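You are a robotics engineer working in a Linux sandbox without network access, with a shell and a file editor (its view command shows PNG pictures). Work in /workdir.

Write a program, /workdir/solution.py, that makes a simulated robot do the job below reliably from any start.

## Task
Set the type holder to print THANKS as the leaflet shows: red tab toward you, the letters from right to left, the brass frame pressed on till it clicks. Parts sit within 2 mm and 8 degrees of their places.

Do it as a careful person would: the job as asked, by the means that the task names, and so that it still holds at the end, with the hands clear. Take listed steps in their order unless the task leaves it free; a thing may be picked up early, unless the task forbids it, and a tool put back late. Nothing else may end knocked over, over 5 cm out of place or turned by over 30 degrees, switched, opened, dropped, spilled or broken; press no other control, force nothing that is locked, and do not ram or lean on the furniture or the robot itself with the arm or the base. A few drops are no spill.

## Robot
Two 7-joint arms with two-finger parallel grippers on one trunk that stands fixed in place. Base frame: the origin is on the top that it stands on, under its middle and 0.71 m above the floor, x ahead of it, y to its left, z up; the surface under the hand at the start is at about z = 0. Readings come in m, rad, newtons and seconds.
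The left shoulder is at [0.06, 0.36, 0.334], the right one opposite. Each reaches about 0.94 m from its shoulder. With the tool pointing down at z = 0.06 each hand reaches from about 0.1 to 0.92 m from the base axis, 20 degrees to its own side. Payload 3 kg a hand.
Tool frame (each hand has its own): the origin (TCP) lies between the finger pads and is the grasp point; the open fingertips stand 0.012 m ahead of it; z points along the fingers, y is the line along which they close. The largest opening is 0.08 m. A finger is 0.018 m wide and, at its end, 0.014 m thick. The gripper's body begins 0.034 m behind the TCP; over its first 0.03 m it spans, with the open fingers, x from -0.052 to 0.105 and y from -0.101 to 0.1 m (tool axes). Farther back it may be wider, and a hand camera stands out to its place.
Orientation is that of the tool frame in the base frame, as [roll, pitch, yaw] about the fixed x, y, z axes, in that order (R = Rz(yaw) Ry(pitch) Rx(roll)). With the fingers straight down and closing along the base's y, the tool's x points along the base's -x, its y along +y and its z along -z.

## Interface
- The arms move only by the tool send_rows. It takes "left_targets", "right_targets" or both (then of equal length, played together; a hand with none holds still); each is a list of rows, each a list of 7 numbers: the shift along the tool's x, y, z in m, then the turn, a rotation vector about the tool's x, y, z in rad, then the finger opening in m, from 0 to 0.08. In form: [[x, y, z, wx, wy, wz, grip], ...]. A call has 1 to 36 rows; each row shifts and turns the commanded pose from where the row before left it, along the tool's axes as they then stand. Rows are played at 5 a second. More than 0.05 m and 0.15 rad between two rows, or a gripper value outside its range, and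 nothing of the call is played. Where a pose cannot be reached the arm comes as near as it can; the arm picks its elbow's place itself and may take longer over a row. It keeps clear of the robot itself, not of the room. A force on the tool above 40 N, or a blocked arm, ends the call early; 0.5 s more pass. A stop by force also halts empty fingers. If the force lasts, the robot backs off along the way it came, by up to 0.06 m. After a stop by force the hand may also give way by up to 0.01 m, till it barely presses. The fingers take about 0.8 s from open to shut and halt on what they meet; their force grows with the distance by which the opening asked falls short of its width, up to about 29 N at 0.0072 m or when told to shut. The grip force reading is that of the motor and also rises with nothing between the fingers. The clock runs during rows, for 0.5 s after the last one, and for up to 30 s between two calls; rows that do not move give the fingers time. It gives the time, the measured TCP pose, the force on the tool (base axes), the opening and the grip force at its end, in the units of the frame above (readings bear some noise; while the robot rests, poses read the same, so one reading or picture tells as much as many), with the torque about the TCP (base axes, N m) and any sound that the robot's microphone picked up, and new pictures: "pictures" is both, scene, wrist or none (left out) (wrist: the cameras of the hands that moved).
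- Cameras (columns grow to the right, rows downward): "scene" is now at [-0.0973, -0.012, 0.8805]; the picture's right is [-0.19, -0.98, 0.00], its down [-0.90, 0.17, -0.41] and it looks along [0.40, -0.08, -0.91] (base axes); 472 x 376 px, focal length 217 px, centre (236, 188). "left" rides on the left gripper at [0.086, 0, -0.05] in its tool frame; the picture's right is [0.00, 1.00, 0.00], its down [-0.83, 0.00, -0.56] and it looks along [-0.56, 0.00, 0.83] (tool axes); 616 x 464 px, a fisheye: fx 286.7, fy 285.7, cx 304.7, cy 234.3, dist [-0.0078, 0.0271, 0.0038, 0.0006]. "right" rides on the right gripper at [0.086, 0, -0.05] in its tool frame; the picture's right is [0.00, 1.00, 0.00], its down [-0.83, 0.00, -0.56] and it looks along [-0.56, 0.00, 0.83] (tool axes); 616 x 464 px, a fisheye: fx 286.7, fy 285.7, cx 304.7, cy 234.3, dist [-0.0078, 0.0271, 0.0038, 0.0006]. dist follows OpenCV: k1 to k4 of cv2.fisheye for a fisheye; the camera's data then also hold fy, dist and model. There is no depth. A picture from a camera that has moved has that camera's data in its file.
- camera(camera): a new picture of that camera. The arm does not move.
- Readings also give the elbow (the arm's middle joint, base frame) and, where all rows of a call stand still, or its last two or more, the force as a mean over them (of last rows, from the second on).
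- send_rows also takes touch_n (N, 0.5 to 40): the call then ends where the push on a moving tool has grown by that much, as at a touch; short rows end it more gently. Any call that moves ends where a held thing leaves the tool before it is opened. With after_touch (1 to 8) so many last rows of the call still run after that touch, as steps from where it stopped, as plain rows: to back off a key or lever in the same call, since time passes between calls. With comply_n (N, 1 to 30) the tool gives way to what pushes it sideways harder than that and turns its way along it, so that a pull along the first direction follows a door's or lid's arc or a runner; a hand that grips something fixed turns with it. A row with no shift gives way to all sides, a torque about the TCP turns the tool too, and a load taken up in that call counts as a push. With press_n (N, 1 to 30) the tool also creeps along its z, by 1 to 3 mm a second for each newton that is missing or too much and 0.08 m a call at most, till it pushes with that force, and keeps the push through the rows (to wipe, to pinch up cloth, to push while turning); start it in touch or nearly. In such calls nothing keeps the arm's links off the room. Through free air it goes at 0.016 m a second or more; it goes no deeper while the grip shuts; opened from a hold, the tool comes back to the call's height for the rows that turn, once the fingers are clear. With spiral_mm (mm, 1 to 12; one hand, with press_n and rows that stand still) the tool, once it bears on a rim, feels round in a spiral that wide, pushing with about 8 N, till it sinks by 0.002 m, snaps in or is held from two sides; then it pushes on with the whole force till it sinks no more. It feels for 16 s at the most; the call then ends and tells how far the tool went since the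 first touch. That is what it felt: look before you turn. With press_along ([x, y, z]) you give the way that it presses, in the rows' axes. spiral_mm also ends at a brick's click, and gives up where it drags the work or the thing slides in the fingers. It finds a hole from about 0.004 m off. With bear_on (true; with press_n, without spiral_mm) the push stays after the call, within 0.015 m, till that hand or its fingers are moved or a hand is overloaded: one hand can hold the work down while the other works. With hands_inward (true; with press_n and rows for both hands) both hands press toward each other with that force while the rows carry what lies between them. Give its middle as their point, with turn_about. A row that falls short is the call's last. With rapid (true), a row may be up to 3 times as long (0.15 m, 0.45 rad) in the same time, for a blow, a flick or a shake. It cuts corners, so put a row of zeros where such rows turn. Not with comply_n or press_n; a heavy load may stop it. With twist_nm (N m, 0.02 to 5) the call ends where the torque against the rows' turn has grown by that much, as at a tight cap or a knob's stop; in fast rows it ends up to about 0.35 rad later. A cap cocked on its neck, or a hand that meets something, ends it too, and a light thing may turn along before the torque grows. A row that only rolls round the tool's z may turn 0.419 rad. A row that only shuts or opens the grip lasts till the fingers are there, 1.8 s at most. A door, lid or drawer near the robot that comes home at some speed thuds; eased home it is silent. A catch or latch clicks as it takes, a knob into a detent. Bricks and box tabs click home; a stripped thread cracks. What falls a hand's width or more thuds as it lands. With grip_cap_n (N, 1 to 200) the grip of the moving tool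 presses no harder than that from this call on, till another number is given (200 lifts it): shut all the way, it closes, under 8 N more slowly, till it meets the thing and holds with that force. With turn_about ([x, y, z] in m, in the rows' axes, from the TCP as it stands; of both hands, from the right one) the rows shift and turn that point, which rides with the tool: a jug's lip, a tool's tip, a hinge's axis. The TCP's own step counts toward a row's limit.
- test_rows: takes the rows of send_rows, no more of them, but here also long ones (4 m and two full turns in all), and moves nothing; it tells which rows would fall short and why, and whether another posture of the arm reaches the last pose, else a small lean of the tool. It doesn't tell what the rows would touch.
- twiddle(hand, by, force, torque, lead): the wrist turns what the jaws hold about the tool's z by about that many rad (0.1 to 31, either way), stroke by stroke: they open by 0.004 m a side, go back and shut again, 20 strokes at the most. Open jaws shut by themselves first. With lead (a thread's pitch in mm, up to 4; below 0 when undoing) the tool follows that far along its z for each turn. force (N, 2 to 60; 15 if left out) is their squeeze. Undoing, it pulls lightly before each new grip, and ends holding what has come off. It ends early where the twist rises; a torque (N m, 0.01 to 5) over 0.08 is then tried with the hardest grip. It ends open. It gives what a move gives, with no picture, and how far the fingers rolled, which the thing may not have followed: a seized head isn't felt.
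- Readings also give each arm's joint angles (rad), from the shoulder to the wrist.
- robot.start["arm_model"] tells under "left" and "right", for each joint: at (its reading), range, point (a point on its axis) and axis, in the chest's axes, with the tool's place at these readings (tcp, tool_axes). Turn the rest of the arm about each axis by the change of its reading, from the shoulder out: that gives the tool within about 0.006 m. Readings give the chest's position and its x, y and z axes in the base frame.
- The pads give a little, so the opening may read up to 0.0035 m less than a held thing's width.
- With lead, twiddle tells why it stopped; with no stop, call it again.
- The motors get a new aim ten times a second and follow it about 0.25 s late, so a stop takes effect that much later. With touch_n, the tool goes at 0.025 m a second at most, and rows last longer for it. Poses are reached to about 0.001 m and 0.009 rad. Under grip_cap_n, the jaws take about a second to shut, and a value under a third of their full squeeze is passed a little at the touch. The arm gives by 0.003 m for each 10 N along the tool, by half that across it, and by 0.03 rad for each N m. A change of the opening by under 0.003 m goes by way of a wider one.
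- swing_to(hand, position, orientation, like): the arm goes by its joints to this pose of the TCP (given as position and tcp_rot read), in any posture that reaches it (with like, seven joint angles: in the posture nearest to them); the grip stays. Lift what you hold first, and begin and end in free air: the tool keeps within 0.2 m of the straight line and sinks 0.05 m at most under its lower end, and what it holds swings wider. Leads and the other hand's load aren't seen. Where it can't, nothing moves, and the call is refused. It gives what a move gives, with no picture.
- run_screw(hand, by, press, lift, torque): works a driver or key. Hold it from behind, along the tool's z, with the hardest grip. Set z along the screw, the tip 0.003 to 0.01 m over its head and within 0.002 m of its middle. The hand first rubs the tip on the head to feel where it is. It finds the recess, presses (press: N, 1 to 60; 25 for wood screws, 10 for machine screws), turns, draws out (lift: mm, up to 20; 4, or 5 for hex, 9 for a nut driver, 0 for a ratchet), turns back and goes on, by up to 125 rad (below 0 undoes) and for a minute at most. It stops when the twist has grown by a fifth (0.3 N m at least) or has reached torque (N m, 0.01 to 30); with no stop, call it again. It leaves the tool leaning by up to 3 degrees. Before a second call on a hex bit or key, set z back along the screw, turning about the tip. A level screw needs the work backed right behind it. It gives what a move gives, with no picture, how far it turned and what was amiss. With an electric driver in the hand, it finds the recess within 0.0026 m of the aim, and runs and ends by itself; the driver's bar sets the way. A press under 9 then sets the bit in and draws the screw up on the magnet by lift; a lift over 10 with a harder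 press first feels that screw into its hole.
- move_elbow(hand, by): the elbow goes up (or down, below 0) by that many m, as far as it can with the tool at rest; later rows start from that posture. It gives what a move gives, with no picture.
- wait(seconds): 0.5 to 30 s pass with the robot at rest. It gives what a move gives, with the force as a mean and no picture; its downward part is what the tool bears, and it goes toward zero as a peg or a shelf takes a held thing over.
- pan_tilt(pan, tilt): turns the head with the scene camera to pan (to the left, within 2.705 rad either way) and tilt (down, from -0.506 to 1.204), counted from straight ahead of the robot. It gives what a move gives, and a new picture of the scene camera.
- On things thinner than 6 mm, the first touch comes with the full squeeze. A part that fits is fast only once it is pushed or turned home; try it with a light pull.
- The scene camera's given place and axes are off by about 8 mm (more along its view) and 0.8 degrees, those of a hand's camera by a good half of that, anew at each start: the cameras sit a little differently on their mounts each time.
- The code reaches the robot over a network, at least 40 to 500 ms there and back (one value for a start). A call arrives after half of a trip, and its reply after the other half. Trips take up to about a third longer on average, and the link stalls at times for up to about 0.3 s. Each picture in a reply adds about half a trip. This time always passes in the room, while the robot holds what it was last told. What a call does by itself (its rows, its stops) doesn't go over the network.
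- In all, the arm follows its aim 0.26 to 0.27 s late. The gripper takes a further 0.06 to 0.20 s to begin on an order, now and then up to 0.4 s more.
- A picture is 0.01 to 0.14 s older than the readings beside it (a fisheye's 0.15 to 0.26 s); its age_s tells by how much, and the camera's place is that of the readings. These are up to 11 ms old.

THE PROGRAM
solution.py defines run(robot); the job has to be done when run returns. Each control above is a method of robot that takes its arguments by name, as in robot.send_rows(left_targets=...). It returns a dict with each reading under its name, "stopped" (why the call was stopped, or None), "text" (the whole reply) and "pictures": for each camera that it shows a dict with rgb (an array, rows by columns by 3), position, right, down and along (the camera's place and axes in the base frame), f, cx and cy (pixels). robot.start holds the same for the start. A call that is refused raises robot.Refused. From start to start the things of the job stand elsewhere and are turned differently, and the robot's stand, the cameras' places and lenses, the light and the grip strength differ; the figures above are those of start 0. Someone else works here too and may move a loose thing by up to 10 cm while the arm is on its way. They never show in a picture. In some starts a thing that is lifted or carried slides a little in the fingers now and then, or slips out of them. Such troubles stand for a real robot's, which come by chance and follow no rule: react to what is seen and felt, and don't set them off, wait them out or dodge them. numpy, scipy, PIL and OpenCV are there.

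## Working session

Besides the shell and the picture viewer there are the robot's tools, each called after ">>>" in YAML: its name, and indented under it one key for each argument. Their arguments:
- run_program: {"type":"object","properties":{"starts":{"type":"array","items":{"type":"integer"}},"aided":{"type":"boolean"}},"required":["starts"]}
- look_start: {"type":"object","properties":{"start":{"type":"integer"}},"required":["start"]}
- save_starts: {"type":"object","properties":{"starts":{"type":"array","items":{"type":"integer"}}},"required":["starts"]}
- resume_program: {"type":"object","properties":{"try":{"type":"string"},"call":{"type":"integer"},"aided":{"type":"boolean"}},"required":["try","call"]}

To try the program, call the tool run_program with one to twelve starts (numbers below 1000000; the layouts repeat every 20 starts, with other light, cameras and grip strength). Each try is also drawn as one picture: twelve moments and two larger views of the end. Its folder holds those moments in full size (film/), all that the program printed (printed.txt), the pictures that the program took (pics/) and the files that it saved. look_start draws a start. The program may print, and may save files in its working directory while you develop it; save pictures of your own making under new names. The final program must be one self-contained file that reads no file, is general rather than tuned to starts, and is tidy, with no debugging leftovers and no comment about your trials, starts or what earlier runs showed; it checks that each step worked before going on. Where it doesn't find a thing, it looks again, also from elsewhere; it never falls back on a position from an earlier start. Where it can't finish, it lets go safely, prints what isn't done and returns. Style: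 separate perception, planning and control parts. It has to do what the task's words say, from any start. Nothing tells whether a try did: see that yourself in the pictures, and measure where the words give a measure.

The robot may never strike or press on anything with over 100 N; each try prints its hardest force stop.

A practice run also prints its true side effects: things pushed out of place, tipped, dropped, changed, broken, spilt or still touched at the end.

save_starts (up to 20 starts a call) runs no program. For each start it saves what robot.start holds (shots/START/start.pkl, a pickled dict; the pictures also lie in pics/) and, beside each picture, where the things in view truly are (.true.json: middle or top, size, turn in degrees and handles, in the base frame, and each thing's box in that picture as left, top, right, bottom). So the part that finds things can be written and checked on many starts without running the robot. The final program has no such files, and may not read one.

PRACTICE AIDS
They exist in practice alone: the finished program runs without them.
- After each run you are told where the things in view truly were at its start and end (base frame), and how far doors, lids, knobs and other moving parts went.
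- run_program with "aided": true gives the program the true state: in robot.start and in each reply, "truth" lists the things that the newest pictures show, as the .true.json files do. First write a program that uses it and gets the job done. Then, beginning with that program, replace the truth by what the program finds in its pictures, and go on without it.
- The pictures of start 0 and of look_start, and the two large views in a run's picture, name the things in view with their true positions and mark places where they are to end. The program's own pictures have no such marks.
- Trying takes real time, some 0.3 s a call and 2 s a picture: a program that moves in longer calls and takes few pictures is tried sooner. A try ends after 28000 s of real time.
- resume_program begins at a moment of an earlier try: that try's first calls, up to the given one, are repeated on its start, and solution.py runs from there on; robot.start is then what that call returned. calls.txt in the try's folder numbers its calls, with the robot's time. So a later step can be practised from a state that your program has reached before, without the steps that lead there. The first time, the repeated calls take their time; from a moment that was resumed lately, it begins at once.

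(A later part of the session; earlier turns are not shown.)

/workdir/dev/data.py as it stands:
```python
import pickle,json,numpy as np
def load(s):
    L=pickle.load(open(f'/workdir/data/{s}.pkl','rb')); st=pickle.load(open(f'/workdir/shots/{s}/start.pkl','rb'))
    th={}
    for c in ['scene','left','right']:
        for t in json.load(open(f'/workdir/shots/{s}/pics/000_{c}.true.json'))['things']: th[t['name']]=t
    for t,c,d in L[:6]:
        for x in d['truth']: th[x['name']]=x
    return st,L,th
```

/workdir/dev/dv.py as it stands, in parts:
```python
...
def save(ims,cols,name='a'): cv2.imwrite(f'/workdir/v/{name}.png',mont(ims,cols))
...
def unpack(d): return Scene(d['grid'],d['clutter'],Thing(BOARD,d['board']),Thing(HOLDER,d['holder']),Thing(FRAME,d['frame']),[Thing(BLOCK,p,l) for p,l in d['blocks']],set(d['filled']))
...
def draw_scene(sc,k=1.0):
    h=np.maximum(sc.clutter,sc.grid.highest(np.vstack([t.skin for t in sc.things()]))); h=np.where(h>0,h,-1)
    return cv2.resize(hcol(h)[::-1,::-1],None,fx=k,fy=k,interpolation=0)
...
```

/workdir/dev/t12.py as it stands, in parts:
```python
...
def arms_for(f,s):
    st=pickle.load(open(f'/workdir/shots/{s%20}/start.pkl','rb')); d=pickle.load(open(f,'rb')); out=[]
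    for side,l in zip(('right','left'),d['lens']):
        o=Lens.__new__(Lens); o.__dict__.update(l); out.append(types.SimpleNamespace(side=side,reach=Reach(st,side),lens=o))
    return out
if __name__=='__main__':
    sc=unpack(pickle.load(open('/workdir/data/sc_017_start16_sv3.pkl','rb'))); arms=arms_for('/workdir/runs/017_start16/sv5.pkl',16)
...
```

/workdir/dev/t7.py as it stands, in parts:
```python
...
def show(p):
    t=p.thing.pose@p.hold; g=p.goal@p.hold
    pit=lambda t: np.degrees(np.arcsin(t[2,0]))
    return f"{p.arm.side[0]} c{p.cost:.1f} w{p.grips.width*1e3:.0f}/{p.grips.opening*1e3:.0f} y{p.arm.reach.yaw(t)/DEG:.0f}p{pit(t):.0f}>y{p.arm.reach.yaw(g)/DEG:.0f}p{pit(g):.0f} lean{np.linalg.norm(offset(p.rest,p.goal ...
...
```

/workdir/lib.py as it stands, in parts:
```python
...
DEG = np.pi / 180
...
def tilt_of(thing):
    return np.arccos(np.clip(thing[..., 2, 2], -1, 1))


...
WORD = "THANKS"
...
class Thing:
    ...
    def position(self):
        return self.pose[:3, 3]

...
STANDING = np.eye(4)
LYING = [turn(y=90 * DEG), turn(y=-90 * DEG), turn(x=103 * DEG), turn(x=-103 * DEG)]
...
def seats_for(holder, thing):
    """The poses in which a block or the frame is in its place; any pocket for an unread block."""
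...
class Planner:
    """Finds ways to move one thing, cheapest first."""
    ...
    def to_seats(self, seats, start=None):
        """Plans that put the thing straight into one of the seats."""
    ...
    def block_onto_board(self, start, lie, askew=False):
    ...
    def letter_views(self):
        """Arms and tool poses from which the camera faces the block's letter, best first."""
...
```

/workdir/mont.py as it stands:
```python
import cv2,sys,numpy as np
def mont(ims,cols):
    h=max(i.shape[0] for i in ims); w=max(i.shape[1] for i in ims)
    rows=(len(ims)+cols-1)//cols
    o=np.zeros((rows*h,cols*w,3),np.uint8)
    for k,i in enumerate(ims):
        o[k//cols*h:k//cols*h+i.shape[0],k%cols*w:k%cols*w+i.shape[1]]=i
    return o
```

```bash
cd /workdir/dev && export OMP_NUM_THREADS=1 && cat > t18.py <<'E'
from dv import *
from t7 import show
from t12 import arms_for
def load_sc(run,svn,filled=None):
    sc=unpack(pickle.load(open(f'/workdir/data/sc_{run}_{svn}.pkl','rb'))); arms=arms_for(f'/workdir/runs/{run}/{svn}.pkl',int(run.split('start')[1]))
    if filled is not None: sc.filled=set(range(filled)); sc.blocks=[b for b in sc.blocks if b.letter not in list(WORD[:filled])]
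    return sc,arms
def near(sc,x,y): return min(sc.blocks,key=lambda b:np.hypot(b.position[0]-x/1e3,b.position[1]-y/1e3))
def later(pl,p,seats):
    l=pl.to_seats(seats,p.rest) if tilt_of(p.rest)<DEG else pl.block_onto_board(p.rest,STANDING)
    return '%.1f'%l[0].cost if l else '-'
def report(sc,arms,b):
    pl=Planner(sc,arms,b); seats=seats_for(sc.holder,b); print(' views',len(pl.letter_views()))
    for askew in (0,1):
        for n,lie in enumerate([STANDING]+LYING):
            t0=time.time(); P=pl.block_onto_board(b.pose,lie,askew)
            if P: print('  ',askew,n,len(P),[show(p)+' '+str((p.rest[:2,3]*1e3).round())+' then '+later(pl,p,seats) for p in P[:10:5]],'t%.1f'%(time.time()-t0))
if __name__=='__main__':
    ims=[]
    for run,svn,f,x,y,l in (('026_start44','sv',2,458,2,None),('026_start41','sv3',None,186,96,'K'),('026_start41','sv',3,459,97,None)):
        sc,arms=load_sc(run,svn,f); b=near(sc,x,y); print(run,svn); report(sc,arms,b); ims.append(draw_scene(sc,1.2))
    save([cv2.resize(i,ims[0].shape[1::-1]) for i in ims],3)
E
python t18.py
```

```text
026_start44 sv
 views 0
   0 1 400 ['r c0.7 w26/38 y9p-1>y120p-0 lean0 rest90 [ 332. -106.] then 2.2', 'l c0.7 w26/38 y9p-1>y-15p-0 lean0 rest90 [ 317. -106.] then 1.3'] t2.6
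026_start41 sv3
 views 1
   0 0 152 ['l c4.4 w20/32 y-250p48>y-90p-39 lean16 rest0 [397.  19.] then -', 'l c4.5 w20/32 y-250p48>y-105p-39 lean16 rest0 [397.  19.] then -'] t0.9
   0 3 400 ['r c0.1 w20/32 y110p-2>y165p-2 lean0 rest103 [317. -97.] then -', 'r c0.1 w20/32 y110p-2>y105p-2 lean0 rest103 [394. -41.] then 1.5'] t3.4
   1 3 400 ['r c2.3 w20/35 y110p-2>y120p-2 lean0 rest103 [ 329. -158.] then 3.1', 'r c2.3 w20/35 y110p-2>y135p-2 lean0 rest103 [ 329. -143.] then 3.0'] t2.6
026_start41 sv
 views 0
   0 1 400 ['l c0.7 w26/38 y-9p5>y-120p5 lean0 rest90 [ 329. -157.] then 4.4', 'l c0.7 w26/38 y-9p5>y-90p5 lean0 rest90 [ 314. -157.] then 2.8'] t2.5
```

View /workdir/v/a.png

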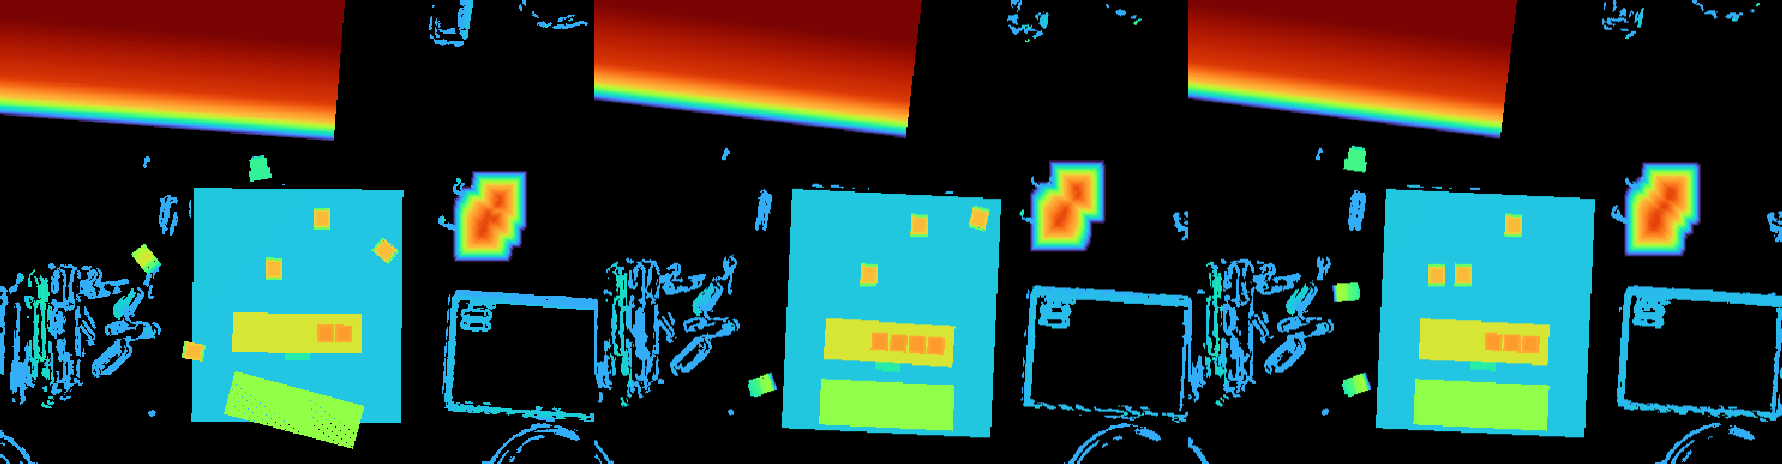

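```bash
cd /workdir && wc -l src/*.py && cat src/a_geometry.py src/b_models.py
```

```text
  130 src/a_geometry.py
  191 src/b_models.py
  177 src/c_views.py
  125 src/d_fitting.py
  155 src/e_search.py
   48 src/f_stereo.py
  111 src/g_blocks.py
  183 src/h_scene.py
   46 src/hh_tracking.py
   71 src/i_reach.py
  350 src/j_planning.py
  130 src/k_control.py
  168 src/l_handling.py
   72 src/m_survey.py
  173 src/n_job.py
 2130 total
"""Set the type holder to print THANKS and press the brass frame on.

Parts of the program, in order: geometry, models of the things, perception,
planning, control, and the job itself. Poses are 4 x 4 matrices; lengths are in
metres and angles in radians.
"""
import contextlib
import functools
import itertools
from dataclasses import dataclass, field

import cv2
import numpy as np
from numpy.lib.stride_tricks import sliding_window_view
from scipy import ndimage
from scipy.linalg import block_diag
from scipy.spatial import cKDTree
from scipy.spatial.transform import Rotation

# =============================================================================
# Geometry
# =============================================================================
MM = 0.001
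DEG = np.pi / 180
UP = np.array([0.0, 0.0, 1.0])
FINGERS_DOWN = np.diag([-1.0, 1.0, -1.0, 1.0])
inverse = np.linalg.inv


def pose(position=(0, 0, 0), axes=None):
    result = np.eye(4)
    result[:3, 3] = position
    if axes is not None:
        result[:3, :3] = axes
    return result


def shift(x=0.0, y=0.0, z=0.0):
    return pose((x, y, z))


def turn(x=0.0, y=0.0, z=0.0):
    return pose(axes=Rotation.from_rotvec((x, y, z)).as_matrix())


def nudge(step):
    """The pose of a shift and a rotation vector, six numbers in all."""
    return shift(*step[:3]) @ turn(*step[3:])


def offset(start, end):
    """The six numbers with start @ nudge(numbers) == end."""
    relative = inverse(start) @ end
    return np.r_[relative[:3, 3], Rotation.from_matrix(relative[:3, :3]).as_rotvec()]


def transform(by, points):
    """Points moved by a pose; by a stack of poses, one set of points for each."""
    position = by[:3, 3] if by.ndim == 2 else by[:, None, :3, 3]
    return np.asarray(points) @ by[..., :3, :3].swapaxes(-1, -2) + position


def placed(like, position):
    return pose(position, like[:3, :3])


def unit(vectors):
    return vectors / (np.linalg.norm(vectors, axis=-1, keepdims=True) + 1e-12)


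def wrap(angle):
    return (angle + np.pi) % (2 * np.pi) - np.pi


def distance(a, b):
    return float(np.linalg.norm(a[:3, 3] - b[:3, 3]))


def tilt_of(thing):
    return np.arccos(np.clip(thing[..., 2, 2], -1, 1))


def yaw_of(thing):
    """The turn about the vertical that is left once the tilt is taken out."""
    return np.arctan2(thing[..., 1, 0] - thing[..., 0, 1], thing[..., 0, 0] + thing[..., 1, 1])


def raised(thing, by):
    return shift(z=by) @ thing


def tool_pose(position, yaw=0.0, pitch=0.0):
    """Fingers down; a positive pitch raises the camera's side of the hand."""
    return pose(position) @ turn(z=yaw) @ FINGERS_DOWN @ turn(y=pitch)


def box(x, y, z):
    """A box from its three ranges in mm; one number stands for a centred size."""
    ranges = [(-r / 2, r / 2) if np.isscalar(r) else r for r in (x, y, z)]
    return np.array(ranges, float).T * MM


def corners(solid):
    return np.array(list(itertools.product(*solid.T)))


def surface_points(solid, spacing):
    counts = np.ceil((solid[1] - solid[0]) / spacing).astype(int) + 1
    axes = [np.linspace(low, high, count) for low, high, count in zip(*solid, counts)]
    points = np.stack(np.meshgrid(*axes, indexing="ij"), -1).reshape(-1, 3)
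    return points[(np.isclose(points, solid[0]) | np.isclose(points, solid[1])).any(1)]


def hidden_by(solids, points, eye):
    """Whether one of the boxes cuts the line from each point to the eye."""
    rays = eye - points
    rays = np.where(np.abs(rays) < 1e-9, 1e-9, rays)[:, None]
    first = (solids[:, 0] - points[:, None]) / rays
    second = (solids[:, 1] - points[:, None]) / rays
    enters = np.minimum(first, second).max(2)
    leaves = np.maximum(first, second).min(2)
    return ((enters < leaves) & (leaves > 0) & (enters < 1)).any(1)


def gap_to(solids, points):
    """The distance from each point to the nearest of the boxes."""
    outside = np.maximum(solids[:, 0] - points[:, None], points[:, None] - solids[:, 1])
    return np.linalg.norm(np.maximum(outside, 0), axis=2).min(1)


# =============================================================================
# Models of the things
# =============================================================================
WORD = "THANKS"
HALF_TURN_LETTERS = ("H", "N", "S")
STROKE_WIDTH = 2.7 * MM
# Centre lines of the mirrored letters as seen from above, as x, y, x, y ... in mm.
STROKES = {
    "T": [(-5.7, 6.8, 5.7, 6.8), (0, 6.8, 0, -6.8)],
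    "H": [(-5.7, 6.8, -5.7, -6.8), (5.7, 6.8, 5.7, -6.8), (-5.7, 0, 5.7, 0)],
    "A": [(-5.7, -6.8, 0, 6.8, 5.7, -6.8), (-3.9, -2.7, 3.9, -2.7)],
    "N": [(-5.7, 6.8, -5.7, -6.8, 5.7, 6.8, 5.7, -6.8)],
    "K": [(5.7, 6.8, 5.7, -6.8), (5.7, -1.6, -4.8, 6.8), (1.8, 1.2, -5.7, -6.8)],
    "S": [(-5.1, 4.9, -2.9, 6.4, -0.4, 6.8, 3.3, 6.1, 5.2, 4.1, 4.0, 1.4,
           -4.0, -1.4, -5.2, -4.1, -3.3, -6.1, 0.4, -6.8, 2.9, -6.4, 5.1, -4.9)],
    "E": [(-5.7, 6.8, 5.7, 6.8, 5.7, -6.8, -5.7, -6.8), (5.7, 0, -3.4, 0)],
    "L": [(5.7, 6.8, 5.7, -6.8, -5.7, -6.8)],
}
LETTER_LEVEL = 15 * MM
POCKET_PITCH = 23.4
POCKET_DEPTH = 12 * MM
BOARD_HEIGHT = 12 * MM
HOLDER_HEIGHT = 22 * MM


@dataclass
class Edges:
    """Points on a thing's edges, with the way each edge runs and faces."""

    points: np.ndarray
    along: np.ndarray
    outward: np.ndarray

    def __getitem__(self, chosen):
        return Edges(self.points[chosen], self.along[chosen], self.outward[chosen])

    def __add__(self, other):
        return Edges(*(np.vstack(pair) for pair in zip(vars(self).values(), vars(other).values())))


def edges_of(solids, spacing):
    """The edges of the union of boxes, leaving out joints within a flat face."""
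    found = []
    for solid, axis in itertools.product(solids, range(3)):
        along, first, second = np.roll(np.eye(3), -axis, axis=0)
        length = solid[1, axis] - solid[0, axis]
        count = int(round(length / spacing))
        quadrants = np.array([a * first + b * second for a in (-1, 1) for b in (-1, 1)])
        for corner in corners(solid)[corners(solid)[:, axis] == solid[0, axis]]:
            for index in range(count):
                point = corner + along * length * (index + 0.5) / count
                filled = gap_to(solids, point + 1e-5 * quadrants) == 0
                if filled.sum() in (1, 3):
                    found.append([point, along, unit(-quadrants[filled].sum(0))])
    return Edges(*np.array(found).swapaxes(0, 1))


def stroke_segments(letter):
    lines = [np.reshape(line, (-1, 2)) * MM for line in STROKES[letter]]
    return np.vstack([np.stack([line[:-1], line[1:]], 1) for line in lines])


def gap_to_strokes(letter, points):
    starts, ends = stroke_segments(letter).swapaxes(0, 1)
    spans, relative = ends - starts, points[..., None, :2] - starts
    share = np.clip((relative * spans).sum(-1) / (spans ** 2).sum(-1), 0, 1)
    return np.linalg.norm(relative - share[..., None] * spans, axis=-1).min(-1) - STROKE_WIDTH / 2


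def letter_edges(letter):
    found = []
    for start, end in stroke_segments(letter):
        along = np.r_[unit(end - start), 0]
        shares = np.linspace(0, 1, 1 + int(round(np.linalg.norm(end - start) / (1.5 * MM))))
        for share, side in itertools.product(shares, (-1, 1)):
            outward = side * np.cross(UP, along)
            middle = np.r_[start + share * (end - start), LETTER_LEVEL]
            found.append([middle + outward * STROKE_WIDTH / 2, along, outward])
    edges = Edges(*np.array(found).swapaxes(0, 1))
    return edges[gap_to_strokes(letter, edges.points + MM * edges.outward) > 0.9 * MM]


@dataclass(eq=False)
class Shape:
    """A kind of thing: its boxes, and the edges by which it is seen."""

    name: str
    solids: np.ndarray
    edges: Edges = None

    def __post_init__(self):
        self.solids = np.array(self.solids)
        self.corners = np.vstack([corners(solid) for solid in self.solids])
        self.skin = np.vstack([surface_points(solid, 1.4 * MM) for solid in self.solids])
        if self.edges is None:
            self.edges = edges_of(self.solids, 4 * MM)


def make_block():
    """Foot, neck and letter; the origin is the middle of the foot's top."""
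    wood = np.array([box(19.8, 25.8, (-12, -0.4)), box(19.8, 19.8, (-0.4, 13.1))])
    plate = edges_of(np.array([box(19, 19, (13, 14))]), 3 * MM)
    return Shape("block", [*wood, box(13, 15, (13, 16))],
                 edges_of(wood, 3 * MM) + plate[plate.points[:, 2] > 13.9 * MM])


def make_holder():
    """The origin is the middle of the top; x runs toward the first letter."""
    body = np.array([box(160, 48, (-22, 0))])
    edges = edges_of(body, 5 * MM)
    for index in range(len(WORD)):
        hollow = box(20.7, 26.8, (-12, 0)) + pocket(index)[:3, 3]
        rim = edges_of(hollow[None], 4 * MM)
        edges += Edges(rim.points, rim.along, -rim.outward)
    return Shape("holder", [*body, box(30, (-34, -24), (-22, -16))],
                 edges[edges.points[:, 2] == 0])


def make_frame():
    """The origin is the middle of the top."""
    body = np.array([box(166, 54, (-14.5, 0))])
    window = edges_of(np.array([box(138.8, 21.8, (-2.5, 0))]), 4 * MM)
    window = window[window.points[:, 2] == 0]
    return Shape("frame", body,
                 edges_of(body, 5 * MM) + Edges(window.points, window.along, -window.outward))


def make_board():
    body = np.array([box(260, 290, (-12, 0))])
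    return Shape("board", body, edges_of(body, 8 * MM))


def pocket(index):
    """The pose of a seated block in the holder's frame."""
    return shift(x=((len(WORD) - 1) / 2 - index) * POCKET_PITCH * MM)


BLOCK, HOLDER, FRAME, BOARD = make_block(), make_holder(), make_frame(), make_board()
LETTER_EDGES = {letter: letter_edges(letter) for letter in STROKES}
WOOD_SPOTS = np.vstack([surface_points(solid, 20 * MM) for solid in
                        (box(20, 14, (-8, -4)), box(10, 26, (-8, -4)), box(10, 14, (-12, -12)),
                         box(20, 10, (3, 8)), box(10, 20, (4, 9)))])
LETTER_SPOTS = surface_points(box(10, 12, (16, 16)), 4 * MM)
FRAME_SEAT = shift(z=2.5 * MM)
USUAL_HEIGHT = {BOARD: BOARD_HEIGHT, HOLDER: BOARD_HEIGHT + HOLDER_HEIGHT, FRAME: BOARD_HEIGHT + 14.5 * MM}


@dataclass(eq=False)
class Thing:
    shape: Shape
    pose: np.ndarray
    letter: str = None

    @property
    def position(self):
        return self.pose[:3, 3]

    @property
    def bottom(self):
        return transform(self.pose, self.shape.corners)[:, 2].min()

    @property
    def skin(self):
        return transform(self.pose, self.shape.skin)

    def at(self, new_pose):
        return Thing(self.shape, new_pose, self.letter)

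    def gap_to(self, points):
        return gap_to(self.shape.solids, transform(inverse(self.pose), points))

    def hides(self, points, eye):
        inward = inverse(self.pose)
        shrunk = self.shape.solids + np.array([[0.1 * MM], [-0.1 * MM]])
        return hidden_by(shrunk, transform(inward, points), transform(inward, eye))


def finger_solids(gap):
    half = gap / MM / 2
    one = np.array([box(18, (half, half + 14), (-5, 12)),
                    box(19, (half + 3, half + 21), (-12, -5)),
                    box(21, (half + 9, half + 27), (-34, -12))])
    return np.vstack([one, np.sort(one * (1, -1, 1), axis=1)])


HAND_SOLIDS = np.array([box(42, 202, (-44, -34)), box(64, 202, (-100, -44)),
                        box((-52, -30), 44, (-75, -42)), box((30, 97), 50, (-70, -40)),
                        box((97, 107), 50, (-70, -48))])
WRIST_SOLIDS = np.array([box(110, 110, (-150, -100)), box(190, 190, (-300, -150))])
```

```bash
cd /workdir && cat src/j_planning.py
```

```text
# =============================================================================
# Planning: room for the hand
# =============================================================================
@dataclass
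class Part:
    """Points on a moving part, how far its skin may lie from them, and the room it wants."""

    points: np.ndarray
    slack: float
    wanted: float


def skin_of(solids, spacing):
    return np.vstack([surface_points(solid, spacing) for solid in solids])


@functools.cache
def hand_parts(width, opening):
    """The fingers over their whole stroke, the hand and the wrist."""
    both = np.concatenate([finger_solids(width), finger_solids(opening)], 1)
    fingers = np.stack([both.min(1), both.max(1)], 1)
    tips = np.vstack([skin_of(fingers[::3], 3.3 * MM), skin_of(fingers, 7 * MM)])
    return [Part(tips, 0, 4 * MM), Part(skin_of(HAND_SOLIDS, 12 * MM), 5 * MM, 10 * MM),
            Part(skin_of(WRIST_SOLIDS, 40 * MM), 12 * MM, 20 * MM)]


class Terrain:
    """The scene as a height map, grown by several radii to tell how near things come."""

    RADII = np.array([0, 1.5, 3, 6, 12, 24]) * MM
    ASIDE = np.float32([0, 0.8, 2.3, 4.5, 9, 18]) * MM
    LEAST_ROOM = 0.38

    def __init__(self, scene, *without):
        self.grid = scene.grid
        skins = np.vstack([thing.skin for thing in scene.things(*without)])
        self.heights = np.maximum(scene.clutter, self.grid.highest(skins))
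        self.layers = np.dstack([self.grid.grown(self.heights, radius) for radius in self.RADII])

    def room(self, tools, part, every=1):
        """For each pose, the part's distance from everything as a share of what it wants."""
        points = transform(tools, part.points[::every]).astype(np.float32)
        above = np.maximum(points[..., 2:] - self.grid.read(self.layers, points), 0)
        aside = np.maximum(self.ASIDE - np.float32(part.slack), 0)
        return np.sqrt((above ** 2 + aside ** 2).reshape(len(tools), -1).min(1)) / part.wanted

    def risk(self, tools, parts):
        """For each pose, a cost for lack of room; infinite where the hand does not fit."""
        risks = np.zeros(len(tools))
        for every, part in itertools.product((23, 5, 1), parts):
            fitting = np.flatnonzero(risks < np.inf)
            for chunk in np.split(fitting, range(200, len(fitting), 200)) if len(fitting) else []:
                room = self.room(tools[chunk], part, every)
                lack = 2 * ramp(room, 1, 0) ** 2 * (every == 1)
                risks[chunk] += np.where(room < self.LEAST_ROOM, np.inf, lack)
        return risks

    def shows(self, point, eye):
        line = point + np.linspace(0.06, 1, 60)[:, None] * (eye - point)
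        return (line[:, 2] > self.grid.read(self.heights, line)).all()

    def route(self, reach, start, end, opening, held=None):
        """Up, across and down to the end, no higher than is needed."""
        fingers, *others = hand_parts(opening, opening)
        parts = [Part(fingers.points[::3], 5 * MM, 15 * MM), *others]
        if held:
            parts.append(Part(transform(held.pose, skin_of(held.shape.solids, 7 * MM)), 9 * MM, 15 * MM))
        for height in np.arange(min(start[2, 3], end[2, 3]), 0.4, 0.02):
            up, over = (raised(tool, max(height - tool[2, 3], 0)) for tool in (start, end))
            way = np.array(reach.stages(up, over, 12 * MM, 6 * DEG))
            if all(self.room(way, part).min() > 0.85 for part in parts):
                break
        return [up] * (distance(start, up) > MM) + [over] * (distance(over, end) > MM) + [end]


# =============================================================================
# Planning: grips
# =============================================================================
PAD_MIDDLE = 3.5 * MM
PAD = surface_points(box(16, 0, (-4, 11)), 2.5 * MM)
PAD_RIM = surface_points(box(21, 0, (-8, 13.5)), 1.5 * MM)
STEEPEST_HAND = 58 * DEG


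@dataclass
class Grips:
    """Tool poses in a thing's own frame that share a width and an opening, and their costs."""

    width: float
    opening: float
    holds: np.ndarray
    costs: np.ndarray

    @property
    def parts(self):
        return hand_parts(self.width, self.opening)

    def costing(self, more):
        """With these costs added, and without the grips that they rule out."""
        costs = self.costs + more
        return Grips(self.width, self.opening, self.holds[costs < np.inf], costs[costs < np.inf])


def covered(solids, axis, points):
    """For each point and box, whether the box lies behind the point along the axis."""
    inside = (points[..., None, :] >= solids[:, 0]) & (points[..., None, :] <= solids[:, 1])
    return np.delete(inside, axis, -1).all(-1)


def pinches(solids, axis, angles, spots):
    """Grips across an axis, with the pads' middle at each spot and turned by each angle."""
    closing = [turn(z=np.pi / 2), np.eye(4), turn(x=np.pi / 2)][axis]
    turns = [closing @ turn(y=angle * DEG) @ turn(z=flip) @ FINGERS_DOWN @ shift(z=-PAD_MIDDLE)
             for angle in angles for flip in (0, np.pi)]
    holds = np.array([pose(spot) @ turned for spot in spots for turned in turns])
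    sizes = (solids[:, 1] - solids[:, 0])[:, axis]
    widths = (covered(solids, axis, transform(holds, PAD_RIM)).any(1) * sizes).max(1)
    touching = covered(solids, axis, transform(holds, PAD)) & (sizes == widths[:, None])[:, None]
    contact = touching.any(2).mean(1)
    costs = np.where(contact > 0.28, 1.2 * (1 - contact), np.inf)
    return [Grips(width, width + 2 * play, holds, costs).costing(np.where(widths == width, extra, np.inf))
            for width in np.unique(sizes) for play, extra in ((6 * MM, 0), (2.5 * MM, 0.6))]


def spots_at(x, y, z):
    return np.array(list(itertools.product(x, y, z))) * MM


@functools.cache
def grips_of(shape):
    if shape is BLOCK:
        across, along, angles = (-6, -3, 0, 3, 6), np.arange(-9.5, 15, 3), range(0, 360, 5)
        wood, whole = shape.solids[:2], np.array([box(13, 15, (-12, 16))])
        upright = [pinches(wood, 0, angles, spots_at([0], across, along)),
                   pinches(wood, 1, angles, spots_at(across, [0], along))]
        lengthwise = pinches(whole, 2, angles[::3], spots_at(across, across, [2]))
        groups = sum(upright, []) + [grips.costing(1) for grips in lengthwise]
    else:
        depths = (2, 0.5, -1.5, -3.5)
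        groups = pinches(shape.solids[:1], 1, range(-20, 21, 5), spots_at(range(-30, 31, 10), [0], depths))
    return [grips.costing(np.abs(grips.holds[:, 0, 3]) / (40 * MM)) for grips in groups if len(grips.holds)]


@functools.cache
def askew_grips():
    """Grips with the hand rolled against the block's faces: loose, but they fit in tight places."""
    rolls = [shift(z=PAD_MIDDLE) @ turn(x=roll * DEG) @ shift(z=-PAD_MIDDLE) for roll in (-20, -12, 12, 20)]
    roomy = [grips for grips in grips_of(BLOCK) if grips.opening - grips.width > 10 * MM]
    return [Grips(grips.width, grips.width + 15 * MM, grips.holds @ roll, grips.costs + 2)
            for grips in roomy for roll in rolls]


def backed_off(tool, by):
    """The tool drawn back upward, keeping between the planes of its fingers."""
    across = tool[:3, 1]
    return pose(by * unit(UP - across * across[2])) @ tool


# =============================================================================
# Planning: moving a thing
# =============================================================================
TAB_TOWARD_ROBOT = turn(z=-np.pi / 2)
STANDING = np.eye(4)
LYING = [turn(y=90 * DEG), turn(y=-90 * DEG), turn(x=103 * DEG), turn(x=-103 * DEG)]
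# How far a standing block may lean about its x and its y axis and still fall back.
TIPPING = np.array([37, 29]) * DEG
SAFE_COST = 2.9


@dataclass
class Plan:
    """An arm grips the thing at hold and lets it go at goal; it then comes to rest."""

    cost: float
    arm: "Arm"
    thing: Thing
    grips: Grips
    hold: np.ndarray
    goal: np.ndarray
    rest: np.ndarray
    is_final: bool = False


def by_cost(plans):
    return sorted(plans, key=lambda plan: plan.cost)


def over_board(board, points, margin):
    inside = np.abs(transform(inverse(board.pose), points)) < BOARD.solids[0, 1] - margin
    return inside[..., :2].all(-1)


def seats_for(holder, thing):
    """The poses in which a block or the frame is in its place; any pocket for an unread block."""
    if thing.shape is FRAME:
        seat, half_turn = holder.pose @ FRAME_SEAT, True
    else:
        letter = thing.letter or HALF_TURN_LETTERS[0]
        seat, half_turn = holder.pose @ pocket(WORD.index(letter)), letter in HALF_TURN_LETTERS
    return [seat] + [seat @ turn(z=np.pi)] * half_turn


def holder_is_ready(scene):
    """The tab points toward the robot, and no pocket hangs over the board's edge."""
    holder = scene.holder
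    pockets = transform(holder.pose, [pocket(index)[:3, 3] for index in range(len(WORD))])
    borne = holder.bottom < 3 * MM or over_board(scene.board, pockets, 6 * MM).all()
    turned = np.linalg.norm(offset(placed(TAB_TOWARD_ROBOT, holder.position), holder.pose)[3:])
    return borne and tilt_of(holder.pose) < 2 * DEG and turned < 15 * DEG


class Planner:
    """Finds ways to move one thing, cheapest first."""

    def __init__(self, scene, arms, thing, *ignored):
        self.scene, self.arms, self.thing = scene, arms, thing
        self.terrain = Terrain(scene, thing, *ignored)

    def fitted(self, grips, thing_pose, steepest):
        """The grips for which the hand has room with the thing at this pose."""
        lean = tilt_of(thing_pose @ grips.holds @ FINGERS_DOWN) / steepest
        grips = grips.costing(np.where(lean <= 1, 0.3 * lean ** 2, np.inf))
        return grips.costing(self.terrain.risk(thing_pose @ grips.holds, grips.parts))

    def to_seats(self, seats, start=None):
        """Plans that put the thing straight into one of the seats."""
        start = self.thing.pose if start is None else start
        plans = []
        for seat, grips in itertools.product(seats, grips_of(self.thing.shape)):
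            grips = self.fitted(self.fitted(grips, seat, 21 * DEG), start, STEEPEST_HAND)
            for arm in self.arms:
                own = grips.costing(arm.reach.cost(start @ grips.holds) + arm.reach.cost(seat @ grips.holds))
                plans += [Plan(cost, arm, self.thing, grips, hold, seat, seat, True)
                          for cost, hold in zip(own.costs, own.holds)]
        return by_cost(plans)

    def free_places(self, lie, yaws, step, margin):
        """Poses of the thing on free parts of the board, and a cost for being hemmed in."""
        board, shape = self.scene.board, self.thing.shape
        height = board.position[2] - transform(lie, shape.corners)[:, 2].min()
        spots = transform(board.pose, Grid((0, 0), BOARD.solids[0, 1, :2], step).cells().reshape(-1, 3))
        places = np.array([pose([*spot[:2], height]) @ turn(z=yaw) @ lie for spot in spots for yaw in yaws])
        places = places[over_board(board, transform(places, shape.corners), margin).all(1)]
        outline = transform(places, skin_of(shape.solids, 10 * MM))
        blocked = self.terrain.grid.read(self.terrain.layers, outline).max(1) > board.position[2] + 2 * MM
        costs = blocked @ (0, 0, 0, 0, 0.8, 0.4)
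        return places[~blocked[:, 3]], costs[~blocked[:, 3]]

    def releases(self, start, lie, choice, leans):
        """Grips, each with a lean at which to let go, that suit a bare board: cheapest first."""
        found, floor = [], self.scene.board.position[2]
        for grips in choice:
            grips = self.fitted(grips, start, STEEPEST_HAND)
            grips = grips.costing(np.min([arm.reach.cost(start @ grips.holds) for arm in self.arms], 0))
            for (cost, hold), lean in itertools.product(zip(grips.costs, grips.holds), leans):
                tipping = TIPPING[np.abs(hold[:2, 1]).argmax()]
                leaning = turn(*lean * hold[:3, 1])
                tool = lie @ leaning @ hold
                if abs(lean) < tipping - 7 * DEG and tilt_of(tool @ FINGERS_DOWN) < STEEPEST_HAND:
                    lowest = transform(lie @ leaning, self.thing.shape.corners)[:, 2].min()
                    tips, hand = (transform(tool, part.points)[:, 2].min() - lowest for part in grips.parts[:2])
                    if tips > 2 * MM and hand + floor > 4 * MM:
                        cost += 2 * (lean / tipping) ** 2
                        bare = 2 * ramp(tips, 4 * MM, 0) ** 2 + ramp(hand, 10 * MM, -floor)
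                        found.append((cost + bare, cost, grips, hold, leaning, lowest))
        kinds = {}
        for _, *release in sorted(found, key=lambda release: release[0]):
            kinds.setdefault(np.round(4 * (release[3] @ release[2])[:3, :3]).tobytes(), release)
        return list(kinds.values())

    def onto_board(self, start, releases, places, place_costs):
        """Plans that set the thing down so that it comes to rest at one of the places."""
        plans = []
        for cost, grips, hold, leaning, lowest in releases[:10]:
            goals = places @ leaning
            goals[:, 2, 3] = self.scene.board.position[2] - lowest
            tools = goals @ hold
            strains = np.array([arm.reach.cost(start @ hold) + arm.reach.cost(tools) for arm in self.arms])
            costs = cost + place_costs + strains.min(0)
            chosen = np.argsort(costs)[:min(1500, np.isfinite(costs).sum())]
            costs = costs[chosen] + self.terrain.risk(tools[chosen], grips.parts)
            for total, index in sorted(zip(costs[costs < np.inf], chosen[costs < np.inf]))[:40]:
                arm = self.arms[strains[:, index].argmin()]
                plans.append(Plan(total, arm, self.thing, grips, hold, goals[index], places[index]))
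        return by_cost(plans)

    def block_onto_board(self, start, lie, askew=False):
        choice, leans = (askew_grips(), [0]) if askew else (grips_of(BLOCK), np.arange(-28, 29, 4) * DEG)
        releases = self.releases(start, lie, choice, leans)
        if not releases:
            return []
        places, costs = self.free_places(lie, np.arange(0, 360, 15) * DEG, 15 * MM, 10 * MM)
        if lie is STANDING and len(places):
            costs += self.onward_costs(places)
        return self.onto_board(start, releases, places, costs)

    def onward_costs(self, places):
        """How awkward it is to take the block from each of the places on to its seat."""
        holds = [turn(z=flip) @ FINGERS_DOWN for flip in (0, np.pi)]
        ways = itertools.product(self.arms, seats_for(self.scene.holder, self.thing), holds)
        costs = np.min([arm.reach.cost(places @ hold) + arm.reach.cost(seat @ hold) for arm, seat, hold in ways], 0)
        costs = np.minimum(costs, 4)
        return 0.4 * np.minimum(costs - costs.min(), 1.5)

    def leads_on(self, plan, seats):
        """From where the plan leaves the block, there is a safe way one stage further."""
        if plan.is_final:
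            return True
        standing = tilt_of(plan.rest) < DEG
        later = self.to_seats(seats, plan.rest) if standing else self.block_onto_board(plan.rest, STANDING)
        return bool(later) and later[0].cost < SAFE_COST - 0.3

    def block_plans(self, seats, direct):
        """Into a seat, else stood up, else laid in the open; plans with little room come last."""
        start, risky = self.thing.pose, []
        if direct:
            risky = self.to_seats(seats)
            yield from (plan for plan in risky if plan.cost < SAFE_COST)
        for askew, lies in itertools.product((False, True), ([STANDING], LYING)):
            plans = by_cost(plan for lie in lies
                            for plan in self.block_onto_board(start, lie, askew)[:40 // len(lies) ** 2])
            yield from (plan for plan in plans if plan.cost < SAFE_COST and self.leads_on(plan, seats))
            risky += plans
        yield from (plan for plan in by_cost(risky) if plan.cost >= SAFE_COST and self.leads_on(plan, seats))

    def shift_plans(self, least=0.0):
        """Plans that set the holder or the frame level on the board, near where it is."""
        start, shape = self.thing.pose, self.thing.shape
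        yaws = [yaw_of(TAB_TOWARD_ROBOT)] if shape is HOLDER else np.arange(0, 360, 30) * DEG
        places, costs = self.free_places(STANDING, yaws, 6 * MM, -6 * MM)
        way = np.linalg.norm(places[:, :2, 3] - start[:2, 3], axis=1)
        costs += np.where(way < least, np.inf, way / (30 * MM))
        return self.onto_board(start, self.releases(start, STANDING, grips_of(shape), [0]), places, costs)

    def letter_views(self):
        """Arms and tool poses from which the camera faces the block's letter, best first."""
        face, normal = transform(self.thing.pose, LETTER_LEVEL * UP), self.thing.pose[:3, 2]
        terrain, found = Terrain(self.scene), []
        for arm in self.arms:
            tools = np.array([aimed_at(arm.lens.mount, face, yaw * DEG, pitch * DEG, 0.15)
                              for yaw in range(0, 360, 15) for pitch in (-30, -15, 0, 15)])
            eyes = (tools @ arm.lens.mount)[:, :3, 3]
            facing = unit(eyes - face) @ normal
            risks = terrain.risk(raised(tools, -15 * MM), hand_parts(FULL_OPENING, FULL_OPENING))
            costs = np.where(facing > 0.5, 3 * (1 - facing), np.inf) + arm.reach.cost(tools) + risks
            found += [(cost, arm, tool) for cost, tool, eye in zip(costs, tools, eyes)
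                      if cost < np.inf and self.terrain.shows(face, eye)]
        return [view[1:] for view in sorted(found, key=lambda view: view[0])]
```

```bash
cd /workdir && cat src/n_job.py
```

```text
# =============================================================================
# The job: step by step
# =============================================================================
MOST_SURVEYS, MOST_STEPS_PER_PART, MOST_REACH_TESTS = 14, 10, 40


def kind_of(arm, tool):
    """The same for poses that are much alike."""
    return arm.side, *np.round(np.r_[3 * tool[:3, :2].ravel(), tool[:3, 3] / 0.05])


def is_at(thing, places):
    return any(np.linalg.norm(thing.position - place) < 6 * MM for place in places)


class Job:
    def __init__(self, robot):
        self.robot = robot
        self.arms = [Arm(robot, side) for side in ("right", "left")]
        self.surveyor = Surveyor(self.arms)
        self.scene = self.mover = self.target = None
        self.looked_at, self.troubled_at, self.failed_poses = [], [], []

    def make_way_for(self, arm):
        for other in self.arms:
            if other is not arm:
                other.park()
        arm.unwind()

    def carry_out(self, planner, plans):
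        """Carry out the first of the plans that its arm can reach; whether there was one."""
        ruled_out = set(self.failed_poses)
        for plan in plans:
            take, leave = plan.thing.pose @ plan.hold, plan.goal @ plan.hold
            if len(ruled_out) > MOST_REACH_TESTS:
                break
            if kind_of(plan.arm, take) in ruled_out or kind_of(plan.arm, leave) in ruled_out:
                continue
            self.make_way_for(plan.arm)
            mover = Mover(self.scene, planner.terrain, plan)
            if mover.can_reach(take, leave):
                self.mover, self.target = mover, plan.thing
                mover.carry_out()
                return True
            ruled_out.add(kind_of(plan.arm, leave if mover.can_reach(take) else take))
        return False

    def advance(self, thing):
        """Take the thing one stage nearer to its place; whether a way was found."""
        planner = Planner(self.scene, self.arms, thing)
        if thing.shape is HOLDER:
            return self.carry_out(planner, planner.shift_plans())
        seats = seats_for(self.scene.holder, thing)
        if thing.shape is FRAME:
            return self.carry_out(planner, planner.to_seats(seats))
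        return self.carry_out(planner, planner.block_plans(seats, direct=bool(thing.letter)))

    def clear_around(self, things):
        """Set aside the nearest part of the stamp that lies close to one of the things."""
        scene = self.scene
        gaps = {other: min(other.gap_to(thing.skin[::20]).min() for thing in things)
                for other in (*self.word_blocks(), scene.frame) if other not in things}
        for other in sorted((other for other in gaps if gaps[other] < 0.05), key=gaps.get):
            planner = Planner(scene, self.arms, other)
            plans = (planner.shift_plans(0.05) if other.shape is FRAME
                     else planner.block_plans(seats_for(scene.holder, other), direct=False))
            if self.carry_out(planner, plans):
                return True
        return False

    def missing_letters(self):
        return [letter for index, letter in enumerate(WORD) if index not in self.scene.filled]

    def word_blocks(self):
        """The loose blocks that are needed or, being unread, may be."""
        return [block for block in self.scene.blocks if block.letter in (None, *self.missing_letters())]

    def read_next_letter(self):
        """Look closely at a block whose letter is unread or seen twice; whether there was one."""
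        scene = self.scene
        letters = [block.letter for block in scene.blocks + scene.seated]
        for block in scene.blocks:
            if (block.letter and letters.count(block.letter) == 1) or is_at(block, self.looked_at):
                continue
            self.looked_at.append(block.position)
            planner = Planner(scene, self.arms, block)
            for arm, tool in planner.letter_views()[:3]:
                self.make_way_for(arm)
                route = Terrain(scene).route(arm.reach, arm.aim, tool, FULL_OPENING)
                if arm.can_follow(route):
                    arm.opening = FULL_OPENING
                    view, others = arm.look(*route), scene.near(block)
                    with contextlib.suppress(Trouble):
                        scene.replace(block, reread(find_again(block, view, others), view, others))
                    return True
        return False

    def step(self):
        """One move of the job, in its order: the holder, the letters, the frame."""
        scene, missing = self.scene, self.missing_letters()
        if not holder_is_ready(scene):
            things = [scene.holder]
        elif missing:
            things = [block for block in scene.blocks if block.letter == missing[0]]
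            if not things and self.read_next_letter():
                return
            things = things or [block for block in self.word_blocks() if not block.letter]
        else:
            things = [scene.frame]
        if not things:
            raise Trouble(f"the {missing[0]} is not to be seen")
        if not (any(map(self.advance, things)) or self.clear_around(things) or self.clear_around([scene.holder])):
            self.failed_poses = []
            raise Trouble(f"there is no way to take the {things[0].shape.name}")

    def is_done(self):
        return not self.missing_letters() and frame_is_on(self.scene.frame, self.scene.holder)

    def drop_ghosts(self):
        """Forget an unread block that is one too many and could not be found or gripped before."""
        for block in self.word_blocks():
            surplus = len(self.word_blocks()) > len(self.missing_letters())
            if surplus and not block.letter and is_at(block, self.troubled_at):
                self.scene.blocks.remove(block)

    def learn_from_trouble(self):
        if self.target:
            self.troubled_at.append(self.target.position)
        mover = self.mover
        if mover and mover.trying is not None:
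            self.failed_poses.append(kind_of(mover.arm, mover.trying))
        elif mover and mover.is_holding:
            self.failed_poses.append(kind_of(mover.arm, mover.plan.goal @ mover.plan.hold))

    def work(self, jitter):
        self.scene = self.surveyor.survey(jitter)
        self.looked_at, steps = [], 0
        self.drop_ghosts()
        while not self.is_done():
            if steps == MOST_STEPS_PER_PART:
                raise Trouble("the job is making no headway")
            missing, steps = self.missing_letters(), steps + 1
            self.step()
            if self.missing_letters() != missing:
                self.failed_poses, steps = [], 0

    def clear_hands(self):
        """Put back what is held and park both hands, as far as that can be done."""
        actions = ([self.mover.put_back] if self.mover else []) + [arm.park for arm in self.arms]
        self.mover = self.target = None
        for action in actions:
            with contextlib.suppress(Trouble, self.robot.Refused):
                action()

    def run(self):
        jitters = np.random.default_rng(0).uniform(-1, 1, (MOST_SURVEYS, 3)) * (0.03, 0.03, 0.01)
        jitters[0] = 0
        for jitter in jitters:
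            try:
                self.work(jitter)
                self.clear_hands()
                print(f"Done: the holder is set for {WORD} and the frame is on.")
                return
            except (Trouble, self.robot.Refused, ValueError) as trouble:
                print(f"Looking again: {trouble}")
                self.learn_from_trouble()
                self.clear_hands()
        missing = self.missing_letters() if self.scene else WORD
        print(f"Not done: letters not set: {' '.join(missing) or 'none'}; the frame is not on.")


def run(robot):
    Job(robot).run()
```

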